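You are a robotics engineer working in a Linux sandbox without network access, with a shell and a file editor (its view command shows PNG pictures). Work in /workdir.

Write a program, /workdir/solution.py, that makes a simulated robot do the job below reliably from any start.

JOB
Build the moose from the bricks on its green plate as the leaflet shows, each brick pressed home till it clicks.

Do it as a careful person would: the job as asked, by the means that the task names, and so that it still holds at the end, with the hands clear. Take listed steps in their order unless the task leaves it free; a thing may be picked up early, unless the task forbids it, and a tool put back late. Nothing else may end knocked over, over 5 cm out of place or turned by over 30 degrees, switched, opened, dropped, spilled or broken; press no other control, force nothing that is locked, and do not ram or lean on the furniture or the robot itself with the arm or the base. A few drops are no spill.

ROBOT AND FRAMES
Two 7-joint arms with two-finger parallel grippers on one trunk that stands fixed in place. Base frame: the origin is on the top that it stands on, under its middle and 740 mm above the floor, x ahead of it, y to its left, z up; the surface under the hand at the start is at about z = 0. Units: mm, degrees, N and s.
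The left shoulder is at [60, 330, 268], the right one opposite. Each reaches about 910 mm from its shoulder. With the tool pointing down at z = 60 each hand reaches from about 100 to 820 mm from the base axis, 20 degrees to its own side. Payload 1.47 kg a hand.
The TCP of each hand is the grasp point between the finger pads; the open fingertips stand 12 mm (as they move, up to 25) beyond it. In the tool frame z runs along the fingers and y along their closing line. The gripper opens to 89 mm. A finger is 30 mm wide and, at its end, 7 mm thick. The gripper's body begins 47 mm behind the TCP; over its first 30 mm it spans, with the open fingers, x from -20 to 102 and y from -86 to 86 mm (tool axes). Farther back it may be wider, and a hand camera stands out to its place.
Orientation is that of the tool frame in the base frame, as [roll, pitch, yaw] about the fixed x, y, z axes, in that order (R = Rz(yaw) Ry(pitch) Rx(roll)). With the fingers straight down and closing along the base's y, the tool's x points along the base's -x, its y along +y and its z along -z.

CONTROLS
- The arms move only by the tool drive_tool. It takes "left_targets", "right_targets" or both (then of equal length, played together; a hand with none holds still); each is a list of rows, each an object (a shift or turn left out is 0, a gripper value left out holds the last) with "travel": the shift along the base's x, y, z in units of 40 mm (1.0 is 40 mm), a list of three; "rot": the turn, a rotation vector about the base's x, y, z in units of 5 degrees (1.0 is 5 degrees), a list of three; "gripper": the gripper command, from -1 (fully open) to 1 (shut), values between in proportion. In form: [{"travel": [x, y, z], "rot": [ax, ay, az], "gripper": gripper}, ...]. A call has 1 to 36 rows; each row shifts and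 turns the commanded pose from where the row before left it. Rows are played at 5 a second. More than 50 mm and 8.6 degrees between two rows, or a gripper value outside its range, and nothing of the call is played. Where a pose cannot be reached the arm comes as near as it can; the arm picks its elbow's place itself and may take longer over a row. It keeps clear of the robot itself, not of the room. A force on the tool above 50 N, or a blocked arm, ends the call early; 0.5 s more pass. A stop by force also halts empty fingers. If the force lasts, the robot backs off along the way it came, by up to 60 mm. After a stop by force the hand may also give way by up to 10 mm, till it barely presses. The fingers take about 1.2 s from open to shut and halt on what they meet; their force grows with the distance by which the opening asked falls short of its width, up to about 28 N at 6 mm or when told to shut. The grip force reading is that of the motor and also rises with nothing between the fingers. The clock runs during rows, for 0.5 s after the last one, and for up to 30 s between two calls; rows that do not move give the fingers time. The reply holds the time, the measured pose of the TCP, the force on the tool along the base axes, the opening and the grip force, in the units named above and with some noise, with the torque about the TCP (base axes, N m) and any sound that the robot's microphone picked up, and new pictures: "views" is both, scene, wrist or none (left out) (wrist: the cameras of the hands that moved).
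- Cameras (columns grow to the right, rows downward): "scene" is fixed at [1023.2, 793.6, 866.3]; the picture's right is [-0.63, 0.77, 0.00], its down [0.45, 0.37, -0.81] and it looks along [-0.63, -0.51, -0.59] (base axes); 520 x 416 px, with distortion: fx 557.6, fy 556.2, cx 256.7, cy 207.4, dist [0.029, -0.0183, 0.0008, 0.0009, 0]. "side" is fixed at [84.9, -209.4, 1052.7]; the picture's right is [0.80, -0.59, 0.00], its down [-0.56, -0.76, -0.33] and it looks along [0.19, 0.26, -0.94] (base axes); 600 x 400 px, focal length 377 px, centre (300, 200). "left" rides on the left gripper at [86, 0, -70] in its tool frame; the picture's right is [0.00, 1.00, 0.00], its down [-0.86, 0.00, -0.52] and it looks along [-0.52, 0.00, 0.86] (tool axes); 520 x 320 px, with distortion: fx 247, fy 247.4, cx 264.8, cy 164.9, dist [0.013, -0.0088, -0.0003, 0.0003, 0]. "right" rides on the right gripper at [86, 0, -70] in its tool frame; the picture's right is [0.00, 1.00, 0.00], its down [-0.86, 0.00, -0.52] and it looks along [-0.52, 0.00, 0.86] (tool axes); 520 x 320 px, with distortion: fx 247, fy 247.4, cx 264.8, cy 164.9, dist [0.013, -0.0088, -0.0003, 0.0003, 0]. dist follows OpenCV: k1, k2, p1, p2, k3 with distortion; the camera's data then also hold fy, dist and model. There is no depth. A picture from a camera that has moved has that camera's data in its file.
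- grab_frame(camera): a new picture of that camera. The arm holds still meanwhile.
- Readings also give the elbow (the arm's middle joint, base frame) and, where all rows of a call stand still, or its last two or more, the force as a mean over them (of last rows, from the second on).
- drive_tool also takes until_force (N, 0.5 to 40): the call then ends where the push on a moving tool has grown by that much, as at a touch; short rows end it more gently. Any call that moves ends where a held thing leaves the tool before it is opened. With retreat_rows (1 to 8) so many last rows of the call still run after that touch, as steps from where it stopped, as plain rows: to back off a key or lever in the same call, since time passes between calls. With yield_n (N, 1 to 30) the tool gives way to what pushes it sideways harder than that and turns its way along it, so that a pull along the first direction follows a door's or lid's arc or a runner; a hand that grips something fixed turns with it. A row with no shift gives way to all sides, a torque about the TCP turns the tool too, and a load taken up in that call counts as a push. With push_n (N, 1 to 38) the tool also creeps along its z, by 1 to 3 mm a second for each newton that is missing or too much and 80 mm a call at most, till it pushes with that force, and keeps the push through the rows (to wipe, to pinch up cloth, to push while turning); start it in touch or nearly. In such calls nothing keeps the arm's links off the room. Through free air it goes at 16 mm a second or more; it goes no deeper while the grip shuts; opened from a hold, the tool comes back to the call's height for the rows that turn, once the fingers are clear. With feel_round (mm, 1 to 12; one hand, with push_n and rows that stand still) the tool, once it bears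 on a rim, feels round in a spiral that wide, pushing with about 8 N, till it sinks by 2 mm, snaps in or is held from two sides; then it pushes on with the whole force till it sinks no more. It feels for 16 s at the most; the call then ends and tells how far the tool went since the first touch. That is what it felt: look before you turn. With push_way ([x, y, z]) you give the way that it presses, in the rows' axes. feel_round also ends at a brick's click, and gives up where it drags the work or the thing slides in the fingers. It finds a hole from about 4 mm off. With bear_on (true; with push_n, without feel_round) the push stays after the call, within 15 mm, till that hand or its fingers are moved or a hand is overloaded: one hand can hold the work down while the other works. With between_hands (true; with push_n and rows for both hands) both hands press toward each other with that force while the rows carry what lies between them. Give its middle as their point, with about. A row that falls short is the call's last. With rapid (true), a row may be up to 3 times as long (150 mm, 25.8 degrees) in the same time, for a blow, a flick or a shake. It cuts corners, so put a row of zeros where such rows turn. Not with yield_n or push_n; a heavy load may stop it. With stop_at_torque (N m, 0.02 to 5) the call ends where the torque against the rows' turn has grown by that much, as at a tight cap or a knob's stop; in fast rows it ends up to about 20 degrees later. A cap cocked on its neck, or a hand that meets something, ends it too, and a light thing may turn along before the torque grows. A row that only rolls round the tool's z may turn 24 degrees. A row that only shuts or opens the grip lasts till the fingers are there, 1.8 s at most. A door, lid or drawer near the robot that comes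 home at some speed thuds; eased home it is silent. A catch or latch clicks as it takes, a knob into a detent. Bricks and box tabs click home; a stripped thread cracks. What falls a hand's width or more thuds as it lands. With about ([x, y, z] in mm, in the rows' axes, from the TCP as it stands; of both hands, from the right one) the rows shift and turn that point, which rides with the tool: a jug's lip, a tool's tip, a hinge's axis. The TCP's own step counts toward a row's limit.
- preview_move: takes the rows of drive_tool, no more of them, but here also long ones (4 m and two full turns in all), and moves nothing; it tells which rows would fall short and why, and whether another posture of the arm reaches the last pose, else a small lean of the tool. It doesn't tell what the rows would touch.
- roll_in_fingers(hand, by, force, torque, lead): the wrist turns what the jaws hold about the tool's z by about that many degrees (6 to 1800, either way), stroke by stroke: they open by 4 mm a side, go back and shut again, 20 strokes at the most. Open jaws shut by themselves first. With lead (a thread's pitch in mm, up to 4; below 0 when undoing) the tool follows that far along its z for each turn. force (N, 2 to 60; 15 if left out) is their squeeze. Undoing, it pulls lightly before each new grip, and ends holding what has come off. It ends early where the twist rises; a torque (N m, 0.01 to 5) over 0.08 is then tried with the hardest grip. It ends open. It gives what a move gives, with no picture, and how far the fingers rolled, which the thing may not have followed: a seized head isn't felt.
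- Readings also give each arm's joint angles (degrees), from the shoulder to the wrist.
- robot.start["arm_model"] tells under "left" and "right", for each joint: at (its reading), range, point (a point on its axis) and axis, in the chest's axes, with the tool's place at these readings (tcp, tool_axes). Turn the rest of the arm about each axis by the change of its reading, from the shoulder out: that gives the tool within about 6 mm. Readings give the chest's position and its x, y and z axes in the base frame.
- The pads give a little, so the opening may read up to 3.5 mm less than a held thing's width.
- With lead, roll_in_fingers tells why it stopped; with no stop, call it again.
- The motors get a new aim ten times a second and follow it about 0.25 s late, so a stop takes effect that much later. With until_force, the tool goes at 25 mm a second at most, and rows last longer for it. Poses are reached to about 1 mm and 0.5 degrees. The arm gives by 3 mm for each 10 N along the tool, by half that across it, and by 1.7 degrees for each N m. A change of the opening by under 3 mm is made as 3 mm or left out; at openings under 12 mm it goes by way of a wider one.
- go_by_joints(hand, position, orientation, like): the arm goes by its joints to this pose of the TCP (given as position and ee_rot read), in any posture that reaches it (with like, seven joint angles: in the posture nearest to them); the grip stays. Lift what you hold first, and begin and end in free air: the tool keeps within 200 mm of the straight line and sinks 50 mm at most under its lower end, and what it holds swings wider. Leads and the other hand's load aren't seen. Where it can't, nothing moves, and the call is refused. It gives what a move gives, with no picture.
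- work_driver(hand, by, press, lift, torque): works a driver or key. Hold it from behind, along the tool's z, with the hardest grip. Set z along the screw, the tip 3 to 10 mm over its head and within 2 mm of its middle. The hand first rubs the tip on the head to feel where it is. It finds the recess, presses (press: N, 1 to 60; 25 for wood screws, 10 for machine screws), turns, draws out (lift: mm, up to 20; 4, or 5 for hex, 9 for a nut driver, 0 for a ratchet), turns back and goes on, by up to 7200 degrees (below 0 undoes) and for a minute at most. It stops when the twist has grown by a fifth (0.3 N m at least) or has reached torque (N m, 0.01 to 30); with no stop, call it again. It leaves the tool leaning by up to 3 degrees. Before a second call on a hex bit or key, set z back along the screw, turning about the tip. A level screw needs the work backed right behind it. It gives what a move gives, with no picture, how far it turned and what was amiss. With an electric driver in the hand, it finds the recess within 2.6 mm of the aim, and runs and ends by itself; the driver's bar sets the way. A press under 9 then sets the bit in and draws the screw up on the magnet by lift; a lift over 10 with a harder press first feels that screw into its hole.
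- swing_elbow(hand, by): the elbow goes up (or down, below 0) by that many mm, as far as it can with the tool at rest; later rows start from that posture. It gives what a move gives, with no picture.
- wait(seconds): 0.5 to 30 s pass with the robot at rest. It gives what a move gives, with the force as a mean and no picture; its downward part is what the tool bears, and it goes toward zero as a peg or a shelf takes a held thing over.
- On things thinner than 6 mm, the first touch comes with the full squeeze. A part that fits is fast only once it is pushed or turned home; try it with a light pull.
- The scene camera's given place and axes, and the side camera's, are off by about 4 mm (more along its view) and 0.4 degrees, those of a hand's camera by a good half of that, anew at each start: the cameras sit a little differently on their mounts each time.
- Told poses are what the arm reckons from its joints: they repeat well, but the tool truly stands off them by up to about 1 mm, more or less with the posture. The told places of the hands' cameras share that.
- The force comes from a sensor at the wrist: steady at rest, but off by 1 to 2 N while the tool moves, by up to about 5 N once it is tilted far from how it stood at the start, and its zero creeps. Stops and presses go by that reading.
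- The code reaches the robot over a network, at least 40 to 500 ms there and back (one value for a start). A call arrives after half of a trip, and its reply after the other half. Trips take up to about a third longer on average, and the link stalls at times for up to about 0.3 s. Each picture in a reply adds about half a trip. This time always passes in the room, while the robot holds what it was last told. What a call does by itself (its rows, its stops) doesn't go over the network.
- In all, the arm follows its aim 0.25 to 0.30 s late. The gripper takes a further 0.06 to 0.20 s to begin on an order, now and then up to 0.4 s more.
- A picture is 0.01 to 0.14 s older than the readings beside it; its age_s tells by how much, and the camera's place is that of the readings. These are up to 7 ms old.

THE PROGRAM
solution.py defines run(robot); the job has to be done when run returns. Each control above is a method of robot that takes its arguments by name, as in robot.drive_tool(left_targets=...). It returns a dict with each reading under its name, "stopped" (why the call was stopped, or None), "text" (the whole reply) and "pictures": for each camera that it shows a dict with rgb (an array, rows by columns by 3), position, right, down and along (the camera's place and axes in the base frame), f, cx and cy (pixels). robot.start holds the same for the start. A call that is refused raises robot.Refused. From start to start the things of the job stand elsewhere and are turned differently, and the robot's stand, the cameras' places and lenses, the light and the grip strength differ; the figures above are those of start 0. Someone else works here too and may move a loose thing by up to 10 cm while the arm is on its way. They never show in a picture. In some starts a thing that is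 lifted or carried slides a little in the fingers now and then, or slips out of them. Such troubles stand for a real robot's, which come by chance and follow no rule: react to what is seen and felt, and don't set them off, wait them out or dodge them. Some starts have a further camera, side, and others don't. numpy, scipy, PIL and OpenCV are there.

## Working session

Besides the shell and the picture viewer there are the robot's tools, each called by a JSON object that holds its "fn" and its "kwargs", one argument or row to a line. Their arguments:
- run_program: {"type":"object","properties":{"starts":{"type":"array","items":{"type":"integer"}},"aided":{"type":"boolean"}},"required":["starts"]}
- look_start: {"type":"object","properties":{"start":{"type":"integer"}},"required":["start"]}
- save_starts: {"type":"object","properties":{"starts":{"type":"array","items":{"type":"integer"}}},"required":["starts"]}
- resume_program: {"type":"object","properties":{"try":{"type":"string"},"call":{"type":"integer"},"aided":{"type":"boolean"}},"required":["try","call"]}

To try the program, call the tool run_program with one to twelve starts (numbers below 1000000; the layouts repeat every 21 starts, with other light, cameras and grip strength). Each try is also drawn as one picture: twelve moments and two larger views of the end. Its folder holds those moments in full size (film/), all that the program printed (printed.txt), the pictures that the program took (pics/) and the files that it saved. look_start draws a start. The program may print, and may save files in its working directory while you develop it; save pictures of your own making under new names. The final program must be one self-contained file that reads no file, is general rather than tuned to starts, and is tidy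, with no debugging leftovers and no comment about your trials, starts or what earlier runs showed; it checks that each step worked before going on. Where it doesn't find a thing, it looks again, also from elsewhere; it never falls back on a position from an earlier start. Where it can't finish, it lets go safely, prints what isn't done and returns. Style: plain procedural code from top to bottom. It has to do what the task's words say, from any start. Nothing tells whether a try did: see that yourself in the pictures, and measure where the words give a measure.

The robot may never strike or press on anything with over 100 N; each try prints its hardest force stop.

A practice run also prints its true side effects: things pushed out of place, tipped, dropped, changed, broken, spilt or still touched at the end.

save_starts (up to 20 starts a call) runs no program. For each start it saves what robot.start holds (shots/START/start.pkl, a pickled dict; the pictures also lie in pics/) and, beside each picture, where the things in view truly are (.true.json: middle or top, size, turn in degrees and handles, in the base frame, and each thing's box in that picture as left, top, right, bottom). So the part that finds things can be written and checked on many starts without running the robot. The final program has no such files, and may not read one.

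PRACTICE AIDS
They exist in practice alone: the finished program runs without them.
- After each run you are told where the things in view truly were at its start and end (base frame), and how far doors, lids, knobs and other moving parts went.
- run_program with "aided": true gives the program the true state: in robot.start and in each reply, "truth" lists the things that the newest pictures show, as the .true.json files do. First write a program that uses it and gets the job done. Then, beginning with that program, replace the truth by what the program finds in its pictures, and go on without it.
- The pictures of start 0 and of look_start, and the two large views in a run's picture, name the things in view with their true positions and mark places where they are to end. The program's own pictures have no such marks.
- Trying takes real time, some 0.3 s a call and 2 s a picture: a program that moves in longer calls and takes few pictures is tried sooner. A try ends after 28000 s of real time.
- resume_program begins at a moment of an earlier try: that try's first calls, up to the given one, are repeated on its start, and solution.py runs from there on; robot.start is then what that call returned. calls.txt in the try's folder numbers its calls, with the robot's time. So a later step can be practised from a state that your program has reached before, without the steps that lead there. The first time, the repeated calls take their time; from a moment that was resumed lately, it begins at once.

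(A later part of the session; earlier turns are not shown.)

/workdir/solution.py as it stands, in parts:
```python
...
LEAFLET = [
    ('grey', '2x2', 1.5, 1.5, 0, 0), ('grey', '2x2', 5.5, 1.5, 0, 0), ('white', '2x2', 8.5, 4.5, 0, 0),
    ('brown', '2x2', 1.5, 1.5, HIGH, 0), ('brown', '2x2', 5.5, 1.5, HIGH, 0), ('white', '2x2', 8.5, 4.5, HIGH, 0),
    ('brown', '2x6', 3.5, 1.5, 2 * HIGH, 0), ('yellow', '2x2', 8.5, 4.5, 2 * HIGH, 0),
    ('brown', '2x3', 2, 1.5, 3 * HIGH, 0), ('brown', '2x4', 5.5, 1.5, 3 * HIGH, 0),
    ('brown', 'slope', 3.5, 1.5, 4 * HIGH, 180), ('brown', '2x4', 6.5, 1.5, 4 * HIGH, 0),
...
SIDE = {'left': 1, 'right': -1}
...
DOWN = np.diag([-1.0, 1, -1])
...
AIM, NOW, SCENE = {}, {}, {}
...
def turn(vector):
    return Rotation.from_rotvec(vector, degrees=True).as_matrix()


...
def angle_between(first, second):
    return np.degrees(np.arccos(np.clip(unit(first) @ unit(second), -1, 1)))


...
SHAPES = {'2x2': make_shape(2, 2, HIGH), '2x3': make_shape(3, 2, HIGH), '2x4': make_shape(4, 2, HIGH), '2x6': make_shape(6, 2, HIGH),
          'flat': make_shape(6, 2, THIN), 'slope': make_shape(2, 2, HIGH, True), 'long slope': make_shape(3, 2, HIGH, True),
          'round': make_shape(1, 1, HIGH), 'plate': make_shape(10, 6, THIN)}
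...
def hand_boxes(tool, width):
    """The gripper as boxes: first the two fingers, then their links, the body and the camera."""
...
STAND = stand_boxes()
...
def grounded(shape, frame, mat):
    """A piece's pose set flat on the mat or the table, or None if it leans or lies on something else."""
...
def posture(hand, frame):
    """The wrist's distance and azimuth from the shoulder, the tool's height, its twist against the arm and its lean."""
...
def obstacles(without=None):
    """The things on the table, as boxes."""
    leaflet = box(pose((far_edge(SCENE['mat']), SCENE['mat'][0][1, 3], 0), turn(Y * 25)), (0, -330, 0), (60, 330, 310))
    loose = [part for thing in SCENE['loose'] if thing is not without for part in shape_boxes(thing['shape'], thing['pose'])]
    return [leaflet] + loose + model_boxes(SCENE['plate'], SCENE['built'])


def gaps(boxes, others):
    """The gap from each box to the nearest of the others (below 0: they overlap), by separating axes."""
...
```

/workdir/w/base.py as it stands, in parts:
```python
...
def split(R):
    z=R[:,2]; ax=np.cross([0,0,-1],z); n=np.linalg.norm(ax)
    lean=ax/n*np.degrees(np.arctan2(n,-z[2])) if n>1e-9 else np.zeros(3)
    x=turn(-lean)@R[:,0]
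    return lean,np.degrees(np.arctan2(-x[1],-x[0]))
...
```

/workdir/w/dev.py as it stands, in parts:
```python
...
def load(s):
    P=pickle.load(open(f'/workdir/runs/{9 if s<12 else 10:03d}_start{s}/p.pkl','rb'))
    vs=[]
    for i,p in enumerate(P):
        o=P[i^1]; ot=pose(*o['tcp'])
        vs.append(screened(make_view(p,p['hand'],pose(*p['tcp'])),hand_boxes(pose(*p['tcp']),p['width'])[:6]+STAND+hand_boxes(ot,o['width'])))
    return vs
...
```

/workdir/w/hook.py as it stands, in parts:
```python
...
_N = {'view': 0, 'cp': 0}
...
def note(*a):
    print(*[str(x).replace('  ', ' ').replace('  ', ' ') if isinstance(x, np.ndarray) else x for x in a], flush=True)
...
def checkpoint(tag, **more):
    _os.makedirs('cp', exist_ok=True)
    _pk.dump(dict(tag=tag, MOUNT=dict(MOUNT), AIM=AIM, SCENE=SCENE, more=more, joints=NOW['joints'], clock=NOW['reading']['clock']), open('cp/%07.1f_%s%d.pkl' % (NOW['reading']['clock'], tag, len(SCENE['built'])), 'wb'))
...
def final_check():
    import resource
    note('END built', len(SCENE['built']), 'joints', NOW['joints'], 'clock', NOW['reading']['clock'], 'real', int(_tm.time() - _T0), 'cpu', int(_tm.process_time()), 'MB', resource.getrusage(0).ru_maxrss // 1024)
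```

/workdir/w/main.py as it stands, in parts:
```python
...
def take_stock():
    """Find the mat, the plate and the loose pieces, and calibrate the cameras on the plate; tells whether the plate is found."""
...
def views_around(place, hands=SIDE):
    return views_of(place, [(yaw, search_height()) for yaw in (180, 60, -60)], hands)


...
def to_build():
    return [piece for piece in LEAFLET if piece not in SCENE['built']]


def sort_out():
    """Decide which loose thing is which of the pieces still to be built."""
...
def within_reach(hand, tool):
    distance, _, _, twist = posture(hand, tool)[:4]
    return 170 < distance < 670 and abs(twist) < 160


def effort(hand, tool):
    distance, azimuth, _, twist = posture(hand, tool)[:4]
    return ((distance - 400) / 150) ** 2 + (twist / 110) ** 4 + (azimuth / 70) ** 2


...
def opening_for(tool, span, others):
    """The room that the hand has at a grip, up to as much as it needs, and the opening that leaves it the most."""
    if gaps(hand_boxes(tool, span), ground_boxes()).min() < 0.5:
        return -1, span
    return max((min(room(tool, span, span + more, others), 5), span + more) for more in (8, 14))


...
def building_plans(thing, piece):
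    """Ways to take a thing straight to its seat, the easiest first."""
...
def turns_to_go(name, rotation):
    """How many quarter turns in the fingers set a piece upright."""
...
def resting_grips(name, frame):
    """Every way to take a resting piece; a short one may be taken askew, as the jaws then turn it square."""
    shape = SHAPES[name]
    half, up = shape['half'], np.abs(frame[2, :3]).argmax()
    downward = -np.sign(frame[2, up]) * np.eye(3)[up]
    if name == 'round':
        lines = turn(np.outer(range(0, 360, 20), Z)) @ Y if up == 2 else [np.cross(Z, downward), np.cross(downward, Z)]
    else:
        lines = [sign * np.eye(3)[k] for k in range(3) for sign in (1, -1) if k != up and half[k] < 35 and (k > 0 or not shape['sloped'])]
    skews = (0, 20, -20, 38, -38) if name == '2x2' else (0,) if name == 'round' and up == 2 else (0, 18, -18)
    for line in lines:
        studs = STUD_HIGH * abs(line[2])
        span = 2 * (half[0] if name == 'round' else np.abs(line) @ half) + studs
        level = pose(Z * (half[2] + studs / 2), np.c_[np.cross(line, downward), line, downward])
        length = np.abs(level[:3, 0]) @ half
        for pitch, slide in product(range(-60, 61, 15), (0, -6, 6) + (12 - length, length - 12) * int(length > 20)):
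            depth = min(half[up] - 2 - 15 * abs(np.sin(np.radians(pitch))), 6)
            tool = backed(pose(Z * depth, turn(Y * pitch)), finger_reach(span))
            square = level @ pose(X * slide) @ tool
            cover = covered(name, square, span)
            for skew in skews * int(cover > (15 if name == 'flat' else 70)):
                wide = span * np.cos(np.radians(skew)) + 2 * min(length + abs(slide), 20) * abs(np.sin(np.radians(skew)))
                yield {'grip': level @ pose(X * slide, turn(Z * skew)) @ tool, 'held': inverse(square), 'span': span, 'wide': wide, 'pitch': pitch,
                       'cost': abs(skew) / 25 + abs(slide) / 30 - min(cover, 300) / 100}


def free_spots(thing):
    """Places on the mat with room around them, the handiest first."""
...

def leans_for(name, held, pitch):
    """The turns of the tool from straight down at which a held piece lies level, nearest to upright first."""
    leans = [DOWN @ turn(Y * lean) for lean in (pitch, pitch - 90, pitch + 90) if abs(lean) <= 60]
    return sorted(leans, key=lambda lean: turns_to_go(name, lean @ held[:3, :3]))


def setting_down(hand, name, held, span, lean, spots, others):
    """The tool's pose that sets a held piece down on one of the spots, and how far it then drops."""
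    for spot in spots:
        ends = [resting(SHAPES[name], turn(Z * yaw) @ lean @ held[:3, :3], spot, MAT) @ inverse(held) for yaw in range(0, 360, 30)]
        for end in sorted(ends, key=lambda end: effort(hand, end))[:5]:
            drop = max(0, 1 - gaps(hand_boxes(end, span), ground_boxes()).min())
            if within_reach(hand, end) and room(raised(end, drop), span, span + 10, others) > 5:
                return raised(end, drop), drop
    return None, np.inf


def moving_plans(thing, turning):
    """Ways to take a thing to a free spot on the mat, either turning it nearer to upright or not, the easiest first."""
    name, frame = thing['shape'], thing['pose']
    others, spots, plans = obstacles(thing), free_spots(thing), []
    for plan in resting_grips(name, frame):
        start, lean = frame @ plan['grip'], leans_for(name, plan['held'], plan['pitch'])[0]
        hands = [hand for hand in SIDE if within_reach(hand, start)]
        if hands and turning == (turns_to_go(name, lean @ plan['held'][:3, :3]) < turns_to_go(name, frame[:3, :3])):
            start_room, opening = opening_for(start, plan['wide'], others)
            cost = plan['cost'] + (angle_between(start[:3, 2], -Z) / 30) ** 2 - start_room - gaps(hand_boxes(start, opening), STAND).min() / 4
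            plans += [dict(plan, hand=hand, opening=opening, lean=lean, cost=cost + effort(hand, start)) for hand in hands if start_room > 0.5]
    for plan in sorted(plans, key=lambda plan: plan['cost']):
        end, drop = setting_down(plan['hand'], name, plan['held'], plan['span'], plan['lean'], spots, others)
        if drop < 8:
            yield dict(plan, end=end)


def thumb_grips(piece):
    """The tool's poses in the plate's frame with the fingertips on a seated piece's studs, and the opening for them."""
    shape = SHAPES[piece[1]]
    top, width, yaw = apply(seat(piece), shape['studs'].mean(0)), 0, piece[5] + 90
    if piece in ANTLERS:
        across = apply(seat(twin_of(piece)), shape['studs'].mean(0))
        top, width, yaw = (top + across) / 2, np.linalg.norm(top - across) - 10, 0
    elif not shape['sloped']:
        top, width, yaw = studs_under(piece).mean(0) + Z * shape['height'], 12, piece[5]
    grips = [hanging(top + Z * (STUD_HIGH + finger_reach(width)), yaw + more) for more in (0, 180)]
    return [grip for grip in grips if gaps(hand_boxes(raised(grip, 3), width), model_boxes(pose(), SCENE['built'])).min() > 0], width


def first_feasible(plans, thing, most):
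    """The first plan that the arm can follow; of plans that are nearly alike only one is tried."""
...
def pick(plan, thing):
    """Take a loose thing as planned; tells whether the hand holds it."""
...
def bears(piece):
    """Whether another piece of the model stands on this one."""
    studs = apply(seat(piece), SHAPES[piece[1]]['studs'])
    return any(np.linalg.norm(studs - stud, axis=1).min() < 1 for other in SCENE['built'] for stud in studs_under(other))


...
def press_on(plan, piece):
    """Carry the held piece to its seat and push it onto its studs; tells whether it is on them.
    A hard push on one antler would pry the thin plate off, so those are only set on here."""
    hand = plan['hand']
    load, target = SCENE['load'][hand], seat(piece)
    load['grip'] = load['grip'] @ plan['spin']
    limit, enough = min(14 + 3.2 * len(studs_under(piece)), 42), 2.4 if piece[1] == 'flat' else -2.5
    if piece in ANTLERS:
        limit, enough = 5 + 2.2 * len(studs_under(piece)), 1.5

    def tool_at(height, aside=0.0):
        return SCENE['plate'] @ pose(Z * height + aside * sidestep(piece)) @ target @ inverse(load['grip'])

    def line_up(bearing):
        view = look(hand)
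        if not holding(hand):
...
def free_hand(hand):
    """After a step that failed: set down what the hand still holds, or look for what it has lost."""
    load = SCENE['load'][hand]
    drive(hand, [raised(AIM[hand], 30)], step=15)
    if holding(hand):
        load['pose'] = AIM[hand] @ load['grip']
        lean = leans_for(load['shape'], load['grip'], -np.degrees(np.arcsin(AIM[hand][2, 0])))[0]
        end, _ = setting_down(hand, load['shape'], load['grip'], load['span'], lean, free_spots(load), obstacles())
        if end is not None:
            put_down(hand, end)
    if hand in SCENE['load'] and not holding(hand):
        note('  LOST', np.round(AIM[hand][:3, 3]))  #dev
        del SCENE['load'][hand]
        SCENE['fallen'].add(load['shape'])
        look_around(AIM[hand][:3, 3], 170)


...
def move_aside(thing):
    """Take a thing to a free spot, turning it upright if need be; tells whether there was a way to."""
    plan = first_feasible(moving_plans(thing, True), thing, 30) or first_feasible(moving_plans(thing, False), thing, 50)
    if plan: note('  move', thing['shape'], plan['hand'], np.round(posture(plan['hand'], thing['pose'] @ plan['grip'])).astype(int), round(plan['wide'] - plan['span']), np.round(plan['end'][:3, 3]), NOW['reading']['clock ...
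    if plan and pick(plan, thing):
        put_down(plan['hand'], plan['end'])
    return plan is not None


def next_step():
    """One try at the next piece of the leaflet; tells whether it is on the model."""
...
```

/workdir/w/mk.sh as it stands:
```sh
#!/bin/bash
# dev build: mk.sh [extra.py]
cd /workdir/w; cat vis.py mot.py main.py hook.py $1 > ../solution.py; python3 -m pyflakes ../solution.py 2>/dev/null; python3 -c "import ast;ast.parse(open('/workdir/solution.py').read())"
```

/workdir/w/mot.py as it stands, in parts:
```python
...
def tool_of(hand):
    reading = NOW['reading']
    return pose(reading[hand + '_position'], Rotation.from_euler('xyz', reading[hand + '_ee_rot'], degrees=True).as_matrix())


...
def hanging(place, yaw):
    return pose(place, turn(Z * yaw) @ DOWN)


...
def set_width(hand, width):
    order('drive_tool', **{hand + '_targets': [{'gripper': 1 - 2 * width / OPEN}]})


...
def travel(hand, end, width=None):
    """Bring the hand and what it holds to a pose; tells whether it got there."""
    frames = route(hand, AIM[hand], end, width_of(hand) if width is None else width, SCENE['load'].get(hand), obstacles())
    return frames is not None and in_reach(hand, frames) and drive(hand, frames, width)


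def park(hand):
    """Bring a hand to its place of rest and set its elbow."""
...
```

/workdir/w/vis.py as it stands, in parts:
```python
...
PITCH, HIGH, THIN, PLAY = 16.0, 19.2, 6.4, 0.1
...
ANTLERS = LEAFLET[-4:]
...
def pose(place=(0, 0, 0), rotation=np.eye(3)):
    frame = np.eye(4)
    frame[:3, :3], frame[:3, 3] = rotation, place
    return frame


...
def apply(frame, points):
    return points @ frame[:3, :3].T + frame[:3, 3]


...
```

```bash
cd /workdir/w; python3 - <<'EOF'
s=open('/workdir/w/main.py').read()
def sub(old,new,n=1):
    global s
    assert s.count(old)==n,(old[:70],s.count(old)); s=s.replace(old,new)
def cut(a,b,new):
    global s
    i=s.index(a); j=s.index(b,i) if b else len(s); s=s[:i]+new+s[j:]
cut("def leans_for(","def setting_down",'''def leans_for(name, held):
    """The turns of the tool at which a held piece lies level, nearest to upright first."""
    x, _, z = held[:3, np.abs(held[1, :3]).argmin()]
    pitch = np.degrees(np.arctan2(-x, z)) % 90
    leans = [DOWN @ turn(Y * lean) for lean in (pitch, pitch - 90) if abs(lean) < 62]
    return sorted(leans, key=lambda lean: turns_to_go(name, lean @ held[:3, :3]))


''')
cut("def moving_plans(","def thumb_grips",'''def moving_plans(thing, gain):
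    """Ways to take a thing to a free spot on the mat and bring it so many turns nearer to upright, the easiest first."""
    name, frame = thing['shape'], thing['pose']
    others, spots, plans = obstacles(thing), free_spots(thing), []
    turns = turns_to_go(name, frame[:3, :3]) - gain
    for plan in resting_grips(name, frame) if turns >= 0 else []:
        start = frame @ plan['grip']
        hands = [hand for hand in SIDE if within_reach(hand, start)]
        leans = [lean for lean in leans_for(name, plan['held']) if turns_to_go(name, lean @ plan['held'][:3, :3]) <= turns]
        start_room, opening = opening_for(start, plan['wide'], others) if hands and leans else (0, 0)
        if start_room > 0.5:
            cost = plan['cost'] + (angle_between(start[:3, 2], -Z) / 30) ** 2 - start_room - gaps(hand_boxes(start, opening), STAND).min() / 4
            plans += [dict(plan, hand=hand, opening=opening, lean=lean, cost=cost + effort(hand, start)) for hand in hands for lean in leans]
    for plan in sorted(plans, key=lambda plan: plan['cost']):
        end, drop = setting_down(plan['hand'], name, plan['held'], plan['span'], plan['lean'], spots, others)
        if drop < 8:
            yield dict(plan, end=end)


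''')
sub("'span': span, 'wide': wide, 'pitch': pitch,","'span': span, 'wide': wide,")
sub("leans_for(load['shape'], load['grip'], -np.degrees(np.arcsin(AIM[hand][2, 0])))[0]","leans_for(load['shape'], load['grip'])[0]")
sub("moving_plans(thing, True)","moving_plans(thing, 1)"); sub("moving_plans(thing, False)","moving_plans(thing, 0)")
sub("""    load['grip'] = load['grip'] @ plan['spin']
""","""    load['grip'] = load['grip'] @ plan['spin']
    NOW['joints'] = min(NOW['joints'], len(SCENE['built']))
""")
open('/workdir/w/main.py','w').write(s)
EOF
./mk.sh
cat > t5.py <<'EOF'
import sys; sys.path.insert(0,'/workdir')
import numpy as np, pickle, time
from solution import *
for s in map(int,sys.argv[1:]) if sys.argv[1:] else range(21):
  d=pickle.load(open(f'/workdir/w/det{s}.pkl','rb'))
  SCENE.update(hand='left',mat=d['mat'],plate=d['plate'],loose=d['things'],built=[],load={})
  for t in SCENE['loose']:
    for o in t['options'].values():
      g=grounded(SHAPES[o['shape']],o['pose'],d['mat']); o['pose']=o['pose'] if g is None else g
  SCENE['loose']=[t for t in sort_out() if t]; L=[]
  for k,piece in enumerate(LEAFLET):
    th=sort_out()[0]; P=building_plans(th,piece)
    if not P:
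        t0=time.time(); g=1; p=next(moving_plans(th,1),None)
        if p is None: g=0; p=next(moving_plans(th,0),None)
        L.append(f"{k}:{piece[1]}{np.round(th['pose'][:2,3]).astype(int).tolist()}"+(' NONE' if p is None else f" {p['hand'][0]} g{g}/{turns_to_go(th['shape'],th['pose'][:3,:3])} r{posture(p['hand'],th['pose']@p['grip'])[0]:.0f} l{angle_between((th['pose']@p['grip'])[:3,2],-Z):.0f} w{p['wide']-p['span']:.0f}")+(' %.0fs'%(time.time()-t0) if time.time()-t0>2 else ''))
    SCENE['loose']=[t for t in SCENE['loose'] if t is not th]; SCENE['built'].append(piece)
    if s==0: print(k,[len(thumb_grips(q)[0]) for q in SCENE['built']], thumb_grips(piece)[1], [int(bears(q)) for q in SCENE['built']])
  print(s,'; '.join(L))
EOF
python3 t5.py
```

```text
0 [2] 12 [0]
1 [2, 2] 12 [0, 0]
2 [2, 2, 2] 12 [0, 0, 0]
3 [0, 2, 2, 2] 12 [1, 0, 0, 0]
4 [0, 0, 2, 2, 2] 12 [1, 1, 0, 0, 0]
5 [0, 0, 0, 2, 2, 2] 12 [1, 1, 1, 0, 0, 0]
6 [0, 0, 0, 0, 0, 2, 2] 12 [1, 1, 1, 1, 1, 0, 0]
7 [0, 0, 0, 0, 0, 0, 2, 2] 12 [1, 1, 1, 1, 1, 1, 0, 0]
8 [0, 0, 0, 0, 0, 0, 0, 2, 2] 12 [1, 1, 1, 1, 1, 1, 1, 0, 0]
9 [0, 0, 0, 0, 0, 0, 0, 2, 2, 2] 12 [1, 1, 1, 1, 1, 1, 1, 0, 0, 0]
10 [0, 0, 0, 0, 0, 0, 0, 2, 0, 0, 2] 0 [1, 1, 1, 1, 1, 1, 1, 0, 1, 1, 0]
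11 [0, 0, 0, 0, 0, 0, 0, 2, 0, 0, 2, 2] 12 [1, 1, 1, 1, 1, 1, 1, 0, 1, 1, 0, 0]
12 [0, 0, 0, 0, 0, 0, 0, 2, 0, 0, 2, 0, 2] 12 [1, 1, 1, 1, 1, 1, 1, 0, 1, 1, 0, 1, 0]
13 [0, 0, 0, 0, 0, 0, 0, 2, 0, 0, 2, 0, 2, 2] 0 [1, 1, 1, 1, 1, 1, 1, 0, 1, 1, 0, 1, 0, 0]
14 [0, 0, 0, 0, 0, 0, 0, 2, 0, 0, 2, 0, 0, 2, 2] 12 [1, 1, 1, 1, 1, 1, 1, 0, 1, 1, 0, 1, 1, 0, 0]
15 [0, 0, 0, 0, 0, 0, 0, 2, 0, 0, 2, 0, 0, 2, 2, 2] 70.0 [1, 1, 1, 1, 1, 1, 1, 0, 1, 1, 0, 1, 1, 0, 1, 0]
16 [0, 0, 0, 0, 0, 0, 0, 2, 0, 0, 2, 0, 0, 2, 2, 2, 2] 70.0 [1, 1, 1, 1, 1, 1, 1, 0, 1, 1, 0, 1, 1, 0, 1, 0, 0]
17 [0, 0, 0, 0, 0, 0, 0, 2, 0, 0, 2, 0, 0, 2, 2, 0, 0, 2] 70.0 [1, 1, 1, 1, 1, 1, 1, 0, 1, 1, 0, 1, 1, 0, 1, 1, 0, 0]
18 [0, 0, 0, 0, 0, 0, 0, 0, 0, 0, 2, 0, 0, 2, 2, 0, 0, 2, 2] 70.0 [1, 1, 1, 1, 1, 1, 1, 0, 1, 1, 0, 1, 1, 0, 1, 1, 1, 0, 0]
0 1:2x2[185, -285] r g0/0 r216 l25 w0
1 1:2x2[90, -234] r g0/0 r213 l30 w13; 4:2x2[164, -400] r g0/0 r220 l30 w0; 8:2x3[140, 198] r g0/0 r542 l9 w0; 9:2x4[-14, -212] l g0/0 r470 l15 w11; 15:slope[97, -30] l g0/0 r398 l15 w0; 18:round[138, 47] r g0/1 r400 l15 w0
2 17:round[221, 97] r g0/0 r456 l0 w0
3 17:round[127, 452] l g0/0 r195 l15 w0
4 7:2x2[225, 347] l g0/0 r219 l15 w0; 11:2x4[135, -204] l g0/0 r430 l30 w0; 15:slope[229, -330] r g0/0 r212 l15 w0; 17:round[245, 468] l g1/1 r324 l30 w0
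5 0:2x2[190, -357] r g0/0 r209 l23 w0; 6:2x6[14, 221] r g0/0 r485 l15 w0
6 3:2x2[153, -309] r g0/0 r214 l30 w0
7 6:2x6[181, 396] l g0/0 r181 l23 w11
8 12:2x2[41, 243] l g0/0 r207 l30 w12; 18:round[299, 420] l g0/0 r259 l0 w0
9 1:2x2[31, -222] r g0/0 r175 l15 w0; 8:2x3[253, 8] l g0/0 r376 l0 w0; 12:2x2[213, -402] r g0/0 r220 l15 w0
10 0:2x2[205, 406] l g0/0 r221 l15 w0; 12:2x2[-12, 235] r g0/0 r463 l30 w9
11 0:2x2[61, 223] r g0/0 r402 l45 w12; 6:2x6[85, 33] r g0/0 r512 l30 w0; 11:2x4[217, -382] r g0/0 r219 l15 w0; 18:round[152, 423] l g0/0 r186 l15 w0
12 1:2x2[189, -271] r g0/0 r194 l16 w12; 12:2x2[191, 394] l g0/0 r176 l14 w0
13 18:round[334, 370] l g0/0 r279 l0 w0
14 4:2x2[77, -42] l g0/0 r473 l30 w0; 8:2x3[102, 47] r g0/0 r453 l30 w0; 12:2x2[197, 424] l g0/0 r224 l19 w0
15 4:2x2[69, -68] l g0/0 r460 l15 w18; 12:2x2[58, 82] r g0/0 r495 l30 w0; 14:flat[215, -357] r g0/0 r212 l15 w0; 16:slope[319, -174] r g0/0 r263 l15 w0
16 12:2x2[92, -246] l g0/0 r432 l60 w0; 14:flat[22, -454] r g0/0 r177 l15 w0; 18:round[69, 30] r g0/0 r447 l30 w0
17 6:2x6[84, 450] l g0/0 r174 l15 w11; 12:2x2[189, 387] l g0/0 r199 l26 w0; 16:slope[259, 133] l g0/0 r280 l15 w8
18 17:round[75, -29] l g0/0 r446 l30 w0
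19 16:slope[214, -386] r g0/0 r222 l15 w0
20 15:slope[84, 31] r g0/0 r479 l30 w11
```

```bash
cd /workdir/w; cat > exp.py <<'EOF'
def run(robot):
    s = int(_os.getcwd().split('start')[-1])
    NOW.update(robot=robot, reading=robot.start, joints=0)
    AIM.update({hand: tool_of(hand) for hand in SIDE})
    SCENE.update(loose=[], built=[], fallen=set(), load={}, hand='left')
    take_stock()
    if s not in (2, 3, 5, 7, 13):
        for k, piece in enumerate(LEAFLET):
            for tries in range(5):
                for hand in list(SCENE['load']): free_hand(hand)
                thing = sort_out()[k]
                if thing is None: note(k, 'MISSING'); break
                if first_feasible(building_plans(thing, piece), thing, 5):
                    if tries: note('  ok', np.round(thing['pose'][:3, 3]))
                    break
                note(k, piece[1], np.round(thing['pose'][:3, 3]), NOW['reading']['clock'])
                if not move_aside(thing): note('  NO WAY'); break
    else:
        LEAFLET[:] = [('brown', '2x2', 5.5, 1.5, 0, 0)] + [p[:4] + (p[4] - 5 * HIGH, p[5]) for p in LEAFLET[14:]]
        ANTLERS[:] = LEAFLET[-4:]
        for _ in range(12):
            checkpoint('step')
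            if to_build(): next_step()
        note('MINI', len(SCENE['built']), NOW['joints'], NOW['reading']['clock'])
        for hand in list(SCENE['load']): free_hand(hand)
        done = []
        rng = np.random.default_rng(s)
        for name, where in [('2x2', 'model'), ('2x4', 'lean'), ('slope', 'lean'), ('2x2', 'lean'), ('2x2', 'plate'), ('2x3', 'model')]:
            things = [t for t in SCENE['loose'] if t['shape'] == name and t['pose'][2, 2] > .99 and t['pose'][0, 3] > 150 and not any(np.linalg.norm(t['pose'][:2, 3] - d) < 60 for d in done)]
            for thing in things:
                plan = first_feasible(moving_plans(thing, 0), thing, 4)
                if plan and pick(plan, thing): break
            else: continue
            hand = plan['hand']; az = posture(hand, plan['end'])[1]
            if where == 'lean':
                end = pose(plan['end'][:3, 3] * [1, 1, 0] + Z * 110, turn(Z * (az + 180 + 60 * SIDE[hand])) @ DOWN @ turn([rng.choice([0, 55]), -45, 0]))
            else:
                c = apply(SCENE['plate'], np.array([16 + rng.uniform(-20, 20), -16 + rng.uniform(-10, 25), 0]) if where == 'model' else np.array([rng.uniform(-80, -30), rng.uniform(-45, 45), 0]))
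                end = hanging(c + Z * 150, az + 180 + rng.uniform(-40, 40))
            ok = travel(hand, end)
            set_width(hand, 70); del SCENE['load'][hand]
            at = (tool_of(hand) @ plan['held'])[:3, 3]; done.append(at[:2])
            n = _N['view']; views_around(at)
            note('DROP', name, where, ok, np.round(at), 'views', n, _N['view'], NOW['reading']['clock'])
        checkpoint('dropped')
    for hand in SIDE: park(hand)
    final_check()
EOF
./mk.sh exp.py
```

```text
(no output)
```

{"fn": "run_program", "kwargs": {
  "starts": [1,8,9,10,11,16,20,2,3,5,7,13],
  "aided": true
}}

```text
start 1: the program ran to its end; ended at 410 s after 224 calls; force stops 0; side effects: none; picture: runs/017_start1/film.png
truly, at the start (base frame, mm): green base plate middle [298.0, -123.0, 14.0], turned 91.0 degrees; grey two-by-two brick middle [177.0, -73.0, 21.0], turned 151.0 degrees; grey two-by-two brick middle [90.0, -233.0, 12.0], turned 123.0 degrees; white two-by-two brick middle [374.0, -299.0, 21.0], turned -4.0 degrees; brown two-by-two brick middle [361.0, 37.0, 21.0], turned -26.0 degrees; brown two-by-two brick middle [164.0, -400.0, 21.0], turned -169.0 degrees; white two-by-two brick middle [352.0, 124.0, 21.0], turned -2.0 degrees; brown two-by-six brick middle [221.0, 155.0, 21.0], turned -159.0 degrees; yellow two-by-two brick middle [32.0, 121.0, 12.0], turned -68.0 degrees; brown two-by-three brick middle [136.0, 197.0, 17.0], turned 93.0 degrees; brown two-by-four brick middle [-14.0, -211.0, 12.0], turned -87.0 degrees; brown two-by-two sloped brick middle [361.0, 185.0, 21.0], turned 54.0 degrees; brown two-by-four brick middle [340.0, -372.0, 21.0], turned 150.0 degrees; brown two-by-two brick middle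 [242.0, 7.0, 21.0], turned -38.0 degrees; black two-by-three sloped brick middle [313.0, -524.0, 21.0], turned -124.0 degrees; beige two-by-six building plate middle [212.0, -508.0, 14.0], turned -58.0 degrees
truly, at the end (base frame, mm): green base plate middle [298.0, -123.0, 14.0], turned 91.0 degrees; grey two-by-two brick middle [177.0, -73.0, 21.0], turned 151.0 degrees; grey two-by-two brick middle [241.0, -324.0, 21.0], turned 113.0 degrees; white two-by-two brick middle [374.0, -299.0, 21.0], turned -4.0 degrees; brown two-by-two brick middle [361.0, 37.0, 21.0], turned -26.0 degrees; brown two-by-two brick middle [226.0, -401.0, 21.0], turned 150.0 degrees; white two-by-two brick middle [352.0, 124.0, 21.0], turned -2.0 degrees; brown two-by-six brick middle [221.0, 155.0, 21.0], turned -159.0 degrees; yellow two-by-two brick middle [32.0, 121.0, 12.0], turned -68.0 degrees; brown two-by-three brick middle [272.0, 79.0, 21.0], turned 90.0 degrees; brown two-by-four brick middle [316.0, -295.0, 21.0], turned 180.0 degrees; brown two-by-two sloped brick middle [361.0, 185.0, 21.0], turned 54.0 degrees; brown two-by-four brick middle [340.0, -372.0, 21.0], turned 150.0 degrees; brown two-by-two brick middle [242.0, 7.0, 21.0], turned -38.0 degrees; black two-by-three sloped brick middle [313.0, -524.0, 21.0], turned -124.0 degrees; beige two-by-six building plate middle [212.0, -508.0, 14.0], turned -58.0 degrees
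5
  seen [-0.1 -0.1 -0.3 -0. 0. -0.3] 0.49 58 v36 err [-0.0, -1.2, -0.6] -0.1 False ['2x2 59', '2x4 47']
  shut 44.4 27.1 [ 0.2 -0.1 0.3]
   no r [180 2 41 -32 0 0 0] 0 row 6: meet the robot's body; short by 10.0 mm and 0.0 
  ok [ 240. -325. 9.]
8 2x3 [140. 198. 6.] 151.4
   no r [541 78 37 -75 0 10 0] 0 row 15: meet the other arm; short by 6.0 mm and 0.0 deg
   no r [530 83 36 -80 0 -5 0] 0 row 16: meet the other arm; short by 49.0 mm and 1.0 de
  move 2x3 left [173 -49 37 52 0 10 0] 0 [282. 80. 38.] 151.4
  seen [-0.7 -0.2 -0.8 -0.2 -0.3 -0.2] 0.17 23 v37 err [-1.2, 0.1, -1.3] -0.1 False ['2x3 27', '2x3 25']
  shut 47.6 21.2 [-0.1 -0.2 0.5]
  ok [271. 80. 9.]
11 2x4 [ -13. -212. 0.] 182.7
   no l [469 -97 30 -7 -15 4 0] 11 (True, False)
   no l [441 -96 31 -8 -29 7 0] 11 (True, False)
   no l [ 470 -100 30 13 -15 -1 0] 0 (True, False)
  move 2x4 right [193 114 30 -20 -15 -1 0] 0 [ 321. -295. 39.] 182.7
  seen [-0.2 -0.1 -0.2 -0. 0. -0.5] 0.43 73 v38 err [0.4, -0.6, -0.5] 0.3 False ['2x4 73', '2x3 48']
  shut 31.6 21.3 [ 0.3 -0.3 0. ]
  ok [ 315. -294. 9.]
12 2x2 [ 164. -400. 9.] 206.3
  move 2x2 right [220 -13 40 24 -6 29 0] 0 [ 236. -406. 40.] 206.3
  seen [-1.2 0. -0.4 -0. 0. -0.6] 0.45 46 v39 err [-1.1, -0.4, -0.7] -0.2 False ['2x2 48', '2x3 43']
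  shut 31.6 21.1 [0.1 0.1 0.1]
  ok [ 225. -401. 9.]
15 slope [ 97. -30. 0.] 223.3
  move slope left [412 -69 31 56 7 29 0] 8 [414. 84. 40.] 228.9
  seen [-0.9 0.1 0.1 0. 0. 1.5] 0.38 39 v40 False ['slope 42', '2x2 32']
  shut 32.0 20.9 [-0.2 -0.2 0.3]
  ok [420. 95. 9.]
18 round [138. 47. 8.] 260.0
  move round right [400 72 30 -69 -1 15 0] 0 [217. 65. 39.] 260.0
  seen [ 0.1 1.1 -0. -0. -0. -3.1] 0.19 9 v41 False ['2x6 39', '2x4 38']
  unwind right [-0.5, 3.0, 70.5, 139.1, 15.2, 46.7, 56.1]
  loose 18 [('round', [138, 48, 8], 0.0, 0.17)] missing []
18 round [138. 48. 8.] 309.8
  move round right [400 72 30 -70 0 15 0] 0 [217. 65. 39.] 309.8
  seen [ 0.3 -0. 0. 0. -0. -0.1] 0.20 10 v45 True []
  shut 16.0 20.9 [ 0. -0.5 -0.3]
18 round [220. 66. 17.] 335.2
  move round right [433 84 40 78 -9 -28 0] 5 [435. -33. 36.] 335.2
  seen [-0.4 -0.1 -0. 0. -0. 1. ] 0.44 22 v46 False ['2x6 30', 'round 22']
  loose 18 [('round', [219, 66, 17], 0.0, 0.31)] missing []
18 round [219. 66. 17.] 372.9
  move round right [429 84 40 80 -8 -29 0] 5 [435. -33. 36.] 372.9
  seen [ 0.6 -0.1 -0. 0. -0. -0.7] 0.44 22 v50 True []
  shut 16.4 22.4 [0. 0.2 0.6]
  ok [435. -11. 9.]
END built 0 joints 0 clock 409.7 real 700 cpu 83 MB 261

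start 8: the program ran to its end; ended at 446 s after 208 calls; force stops 0; side effects: none; picture: runs/017_start8/film.png
truly, at the start (base frame, mm): green base plate middle [348.0, -23.0, 14.0], turned 91.0 degrees; grey two-by-two brick middle [106.0, -108.0, 12.0], turned -64.0 degrees; grey two-by-two brick middle [233.0, -237.0, 21.0], turned 103.0 degrees; white two-by-two brick middle [413.0, -189.0, 21.0], turned -11.0 degrees; brown two-by-two brick middle [432.0, -11.0, 21.0], turned 31.0 degrees; brown two-by-two brick middle [136.0, -174.0, 12.0], turned -51.0 degrees; white two-by-two brick middle [400.0, 410.0, 21.0], turned 2.0 degrees; brown two-by-six brick middle [261.0, 278.0, 21.0], turned 38.0 degrees; yellow two-by-two brick middle [132.0, 176.0, 12.0], turned -73.0 degrees; brown two-by-three brick middle [50.0, 177.0, 12.0], turned -9.0 degrees; brown two-by-four brick middle [230.0, -68.0, 21.0], turned 80.0 degrees; brown two-by-two sloped brick middle [455.0, 328.0, 21.0], turned -35.0 degrees; brown two-by-four brick middle [404.0, -420.0, 21.0], turned 135.0 degrees; brown two-by-two brick middle [42.0, 241.0, 12.0], turned 55.0 degrees; black two-by-three sloped brick middle [437.0, -332.0, 21.0], turned 102.0 degrees; beige two-by-six building plate middle [337.0, -344.0, 14.0], turned 172.0 degrees
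truly, at the end (base frame, mm): green base plate middle [348.0, -23.0, 14.0], turned 91.0 degrees; grey two-by-two brick middle [106.0, -108.0, 12.0], turned -64.0 degrees; grey two-by-two brick middle [233.0, -237.0, 21.0], turned 103.0 degrees; white two-by-two brick middle [413.0, -189.0, 21.0], turned -11.0 degrees; brown two-by-two brick middle [432.0, -11.0, 21.0], turned 31.0 degrees; brown two-by-two brick middle [136.0, -174.0, 12.0], turned -51.0 degrees; white two-by-two brick middle [398.0, 420.0, 17.0], turned 0.0 degrees; brown two-by-six brick middle [261.0, 278.0, 21.0], turned 38.0 degrees; yellow two-by-two brick middle [315.0, -220.0, 21.0], turned -90.0 degrees; brown two-by-three brick middle [449.0, 170.0, 21.0], turned -60.0 degrees; brown two-by-four brick middle [230.0, -68.0, 21.0], turned 80.0 degrees; brown two-by-two sloped brick middle [455.0, 328.0, 21.0], turned -35.0 degrees; brown two-by-four brick middle [404.0, -420.0, 21.0], turned 135.0 degrees; brown two-by-two brick middle [340.0, 230.0, 21.0], turned 179.0 degrees; black two-by-three sloped brick middle [437.0, -332.0, 21.0], turned 102.0 degrees; beige two-by-six building plate middle [337.0, -344.0, 14.0], turned 172.0 degrees
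 r [508 91 32 80 0 0 0] 0 row 6: meet the other arm; short by 29.0 mm and 3.0 deg
   no r [ 508 91 32 -100 0 0 0] 0 row 6: meet the other arm; short by 29.0 mm and 4.0 deg
8 2x3 [ 50. 178. 0.] 227.5
   no r [508 91 28 80 0 0 0] 0 row 6: meet the other arm; short by 29.0 mm and 3.0 deg
   no r [502 85 30 87 2 15 0] 0 row 9: meet the other arm; short by 7.0 mm and 0.0 degr
  move 2x3 right [502 85 30 -93 2 15 0] 0 [453. 164. 39.] 227.5
  seen [ 0.3 -1. -0.2 0. -0. -0.4] 0.41 57 v38 err [-0.1, 0.1, -0.5] -0.2 False ['2x3 58', '2x4 38']
  shut 31.5 21.3 [0.1 0. 0.4]
  ok [451. 171. 9.]
17 round [299. 420. 0.] 264.3
  move round left [258 22 29 60 0 0 0] 0 [366. 320. 38.] 264.3
  seen [ 0.1 0.6 -0. 0. 0. 2.4] 0.20 10 v39 False ['round 13', 'round 9']
  loose 17 [('2x2', [399, 415, 7], 0.91, 0.41), ('round', [299, 419, 0], 1.0, 0.3), ('round', [208, 410, 8], -0.0, 0.09)] missing []
17 round [299. 419. 0.] 294.5
  move round left [258 22 29 59 0 0 0] 0 [366. 320. 38.] 294.5
  seen [-0. -0.2 -0. 0. -0. 1.8] 0.27 13 v43 True []
  stopped left stopped in row 5 (left hand): the force on the tool changed by as much as was asked; the c [ 0.8 -0.1 5.2 -0.2 -0.1 -0.2]
  loose 18 [('round', [299, 419, 0], 1.0, 0.31), ('round', [208, 410, 8], 0.0, 0.1)] missing []
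17 round [299. 419. 0.] 333.0
  move round left [258 22 29 58 0 0 0] 0 [366. 320. 38.] 333.0
  seen [-0.1 0.5 -0.1 0. 0. 1.9] 0.29 14 v47 True []
  stopped left stopped in row 5 (left hand): the force on the tool changed by as much as was asked; the c [-0.1 0.1 5.1 -0.1 0.3 -0.2]
  loose 18 [('round', [299, 419, 0], 1.0, 0.31), ('round', [208, 410, 8], 0.0, 0.11)] missing []
  ok [217. 55. 9.]
18 round [299. 419. 0.] 367.2
  move round left [258 22 29 58 0 0 0] 0 [366. 320. 38.] 367.2
  seen [-0.6 0.2 -0. -0. -0. 1.6] 0.27 13 v51 True []
  stopped left stopped in row 5 (left hand): the force on the tool changed by as much as was asked; the c [-0.9 -0.2 5. 0.1 -0.1 -0.2]
  loose 18 [('round', [299, 419, 0], 1.0, 0.32), ('round', [208, 410, 8], -0.0, 0.11)] missing []
18 round [299. 419. 0.] 401.8
  move round left [258 22 29 58 0 0 0] 0 [366. 320. 38.] 401.8
  seen [-0.1 0.3 -0. -0. 0. 2. ] 0.28 14 v55 True []
  stopped left stopped in row 5 (left hand): the force on the tool changed by as much as was asked; the c [ 0.7 -0.3 5.2 -0.1 0.1 -0. ]
  loose 18 [('round', [299, 419, 0], 1.0, 0.29), ('round', [208, 410, 8], -0.0, 0.09)] missing []
  ok [217. 55. 9.]
END built 0 joints 0 clock 445.8 real 673 cpu 78 MB 261

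start 9: the program ran to its end; ended at 244 s after 127 calls; force stops 0; side effects: none; picture: runs/017_start9/film.png
truly, at the start (base frame, mm): green base plate middle [348.0, -73.0, 14.0], turned 91.0 degrees; grey two-by-two brick middle [217.0, -161.0, 21.0], turned 74.0 degrees; grey two-by-two brick middle [32.0, -221.0, 12.0], turned 118.0 degrees; white two-by-two brick middle [435.0, -205.0, 21.0], turned -23.0 degrees; brown two-by-two brick middle [435.0, 81.0, 21.0], turned 51.0 degrees; brown two-by-two brick middle [213.0, -401.0, 21.0], turned -59.0 degrees; white two-by-two brick middle [460.0, 162.0, 21.0], turned 23.0 degrees; brown two-by-six brick middle [272.0, 376.0, 18.0], turned -30.0 degrees; yellow two-by-two brick middle [135.0, -75.0, 12.0], turned 70.0 degrees; brown two-by-three brick middle [253.0, 8.0, 21.0], turned -106.0 degrees; brown two-by-four brick middle [125.0, -201.0, 12.0], turned -57.0 degrees; brown two-by-two sloped brick middle [451.0, 336.0, 21.0], turned 178.0 degrees; brown two-by-four brick middle [371.0, -472.0, 21.0], turned 84.0 degrees; brown two-by-two brick middle [294.0, 73.0, 21.0], turned 176.0 degrees; black two-by-three sloped brick middle [379.0, -315.0, 21.0], turned 120.0 degrees; beige two-by-six building plate middle [344.0, -390.0, 14.0], turned 2.0 degrees
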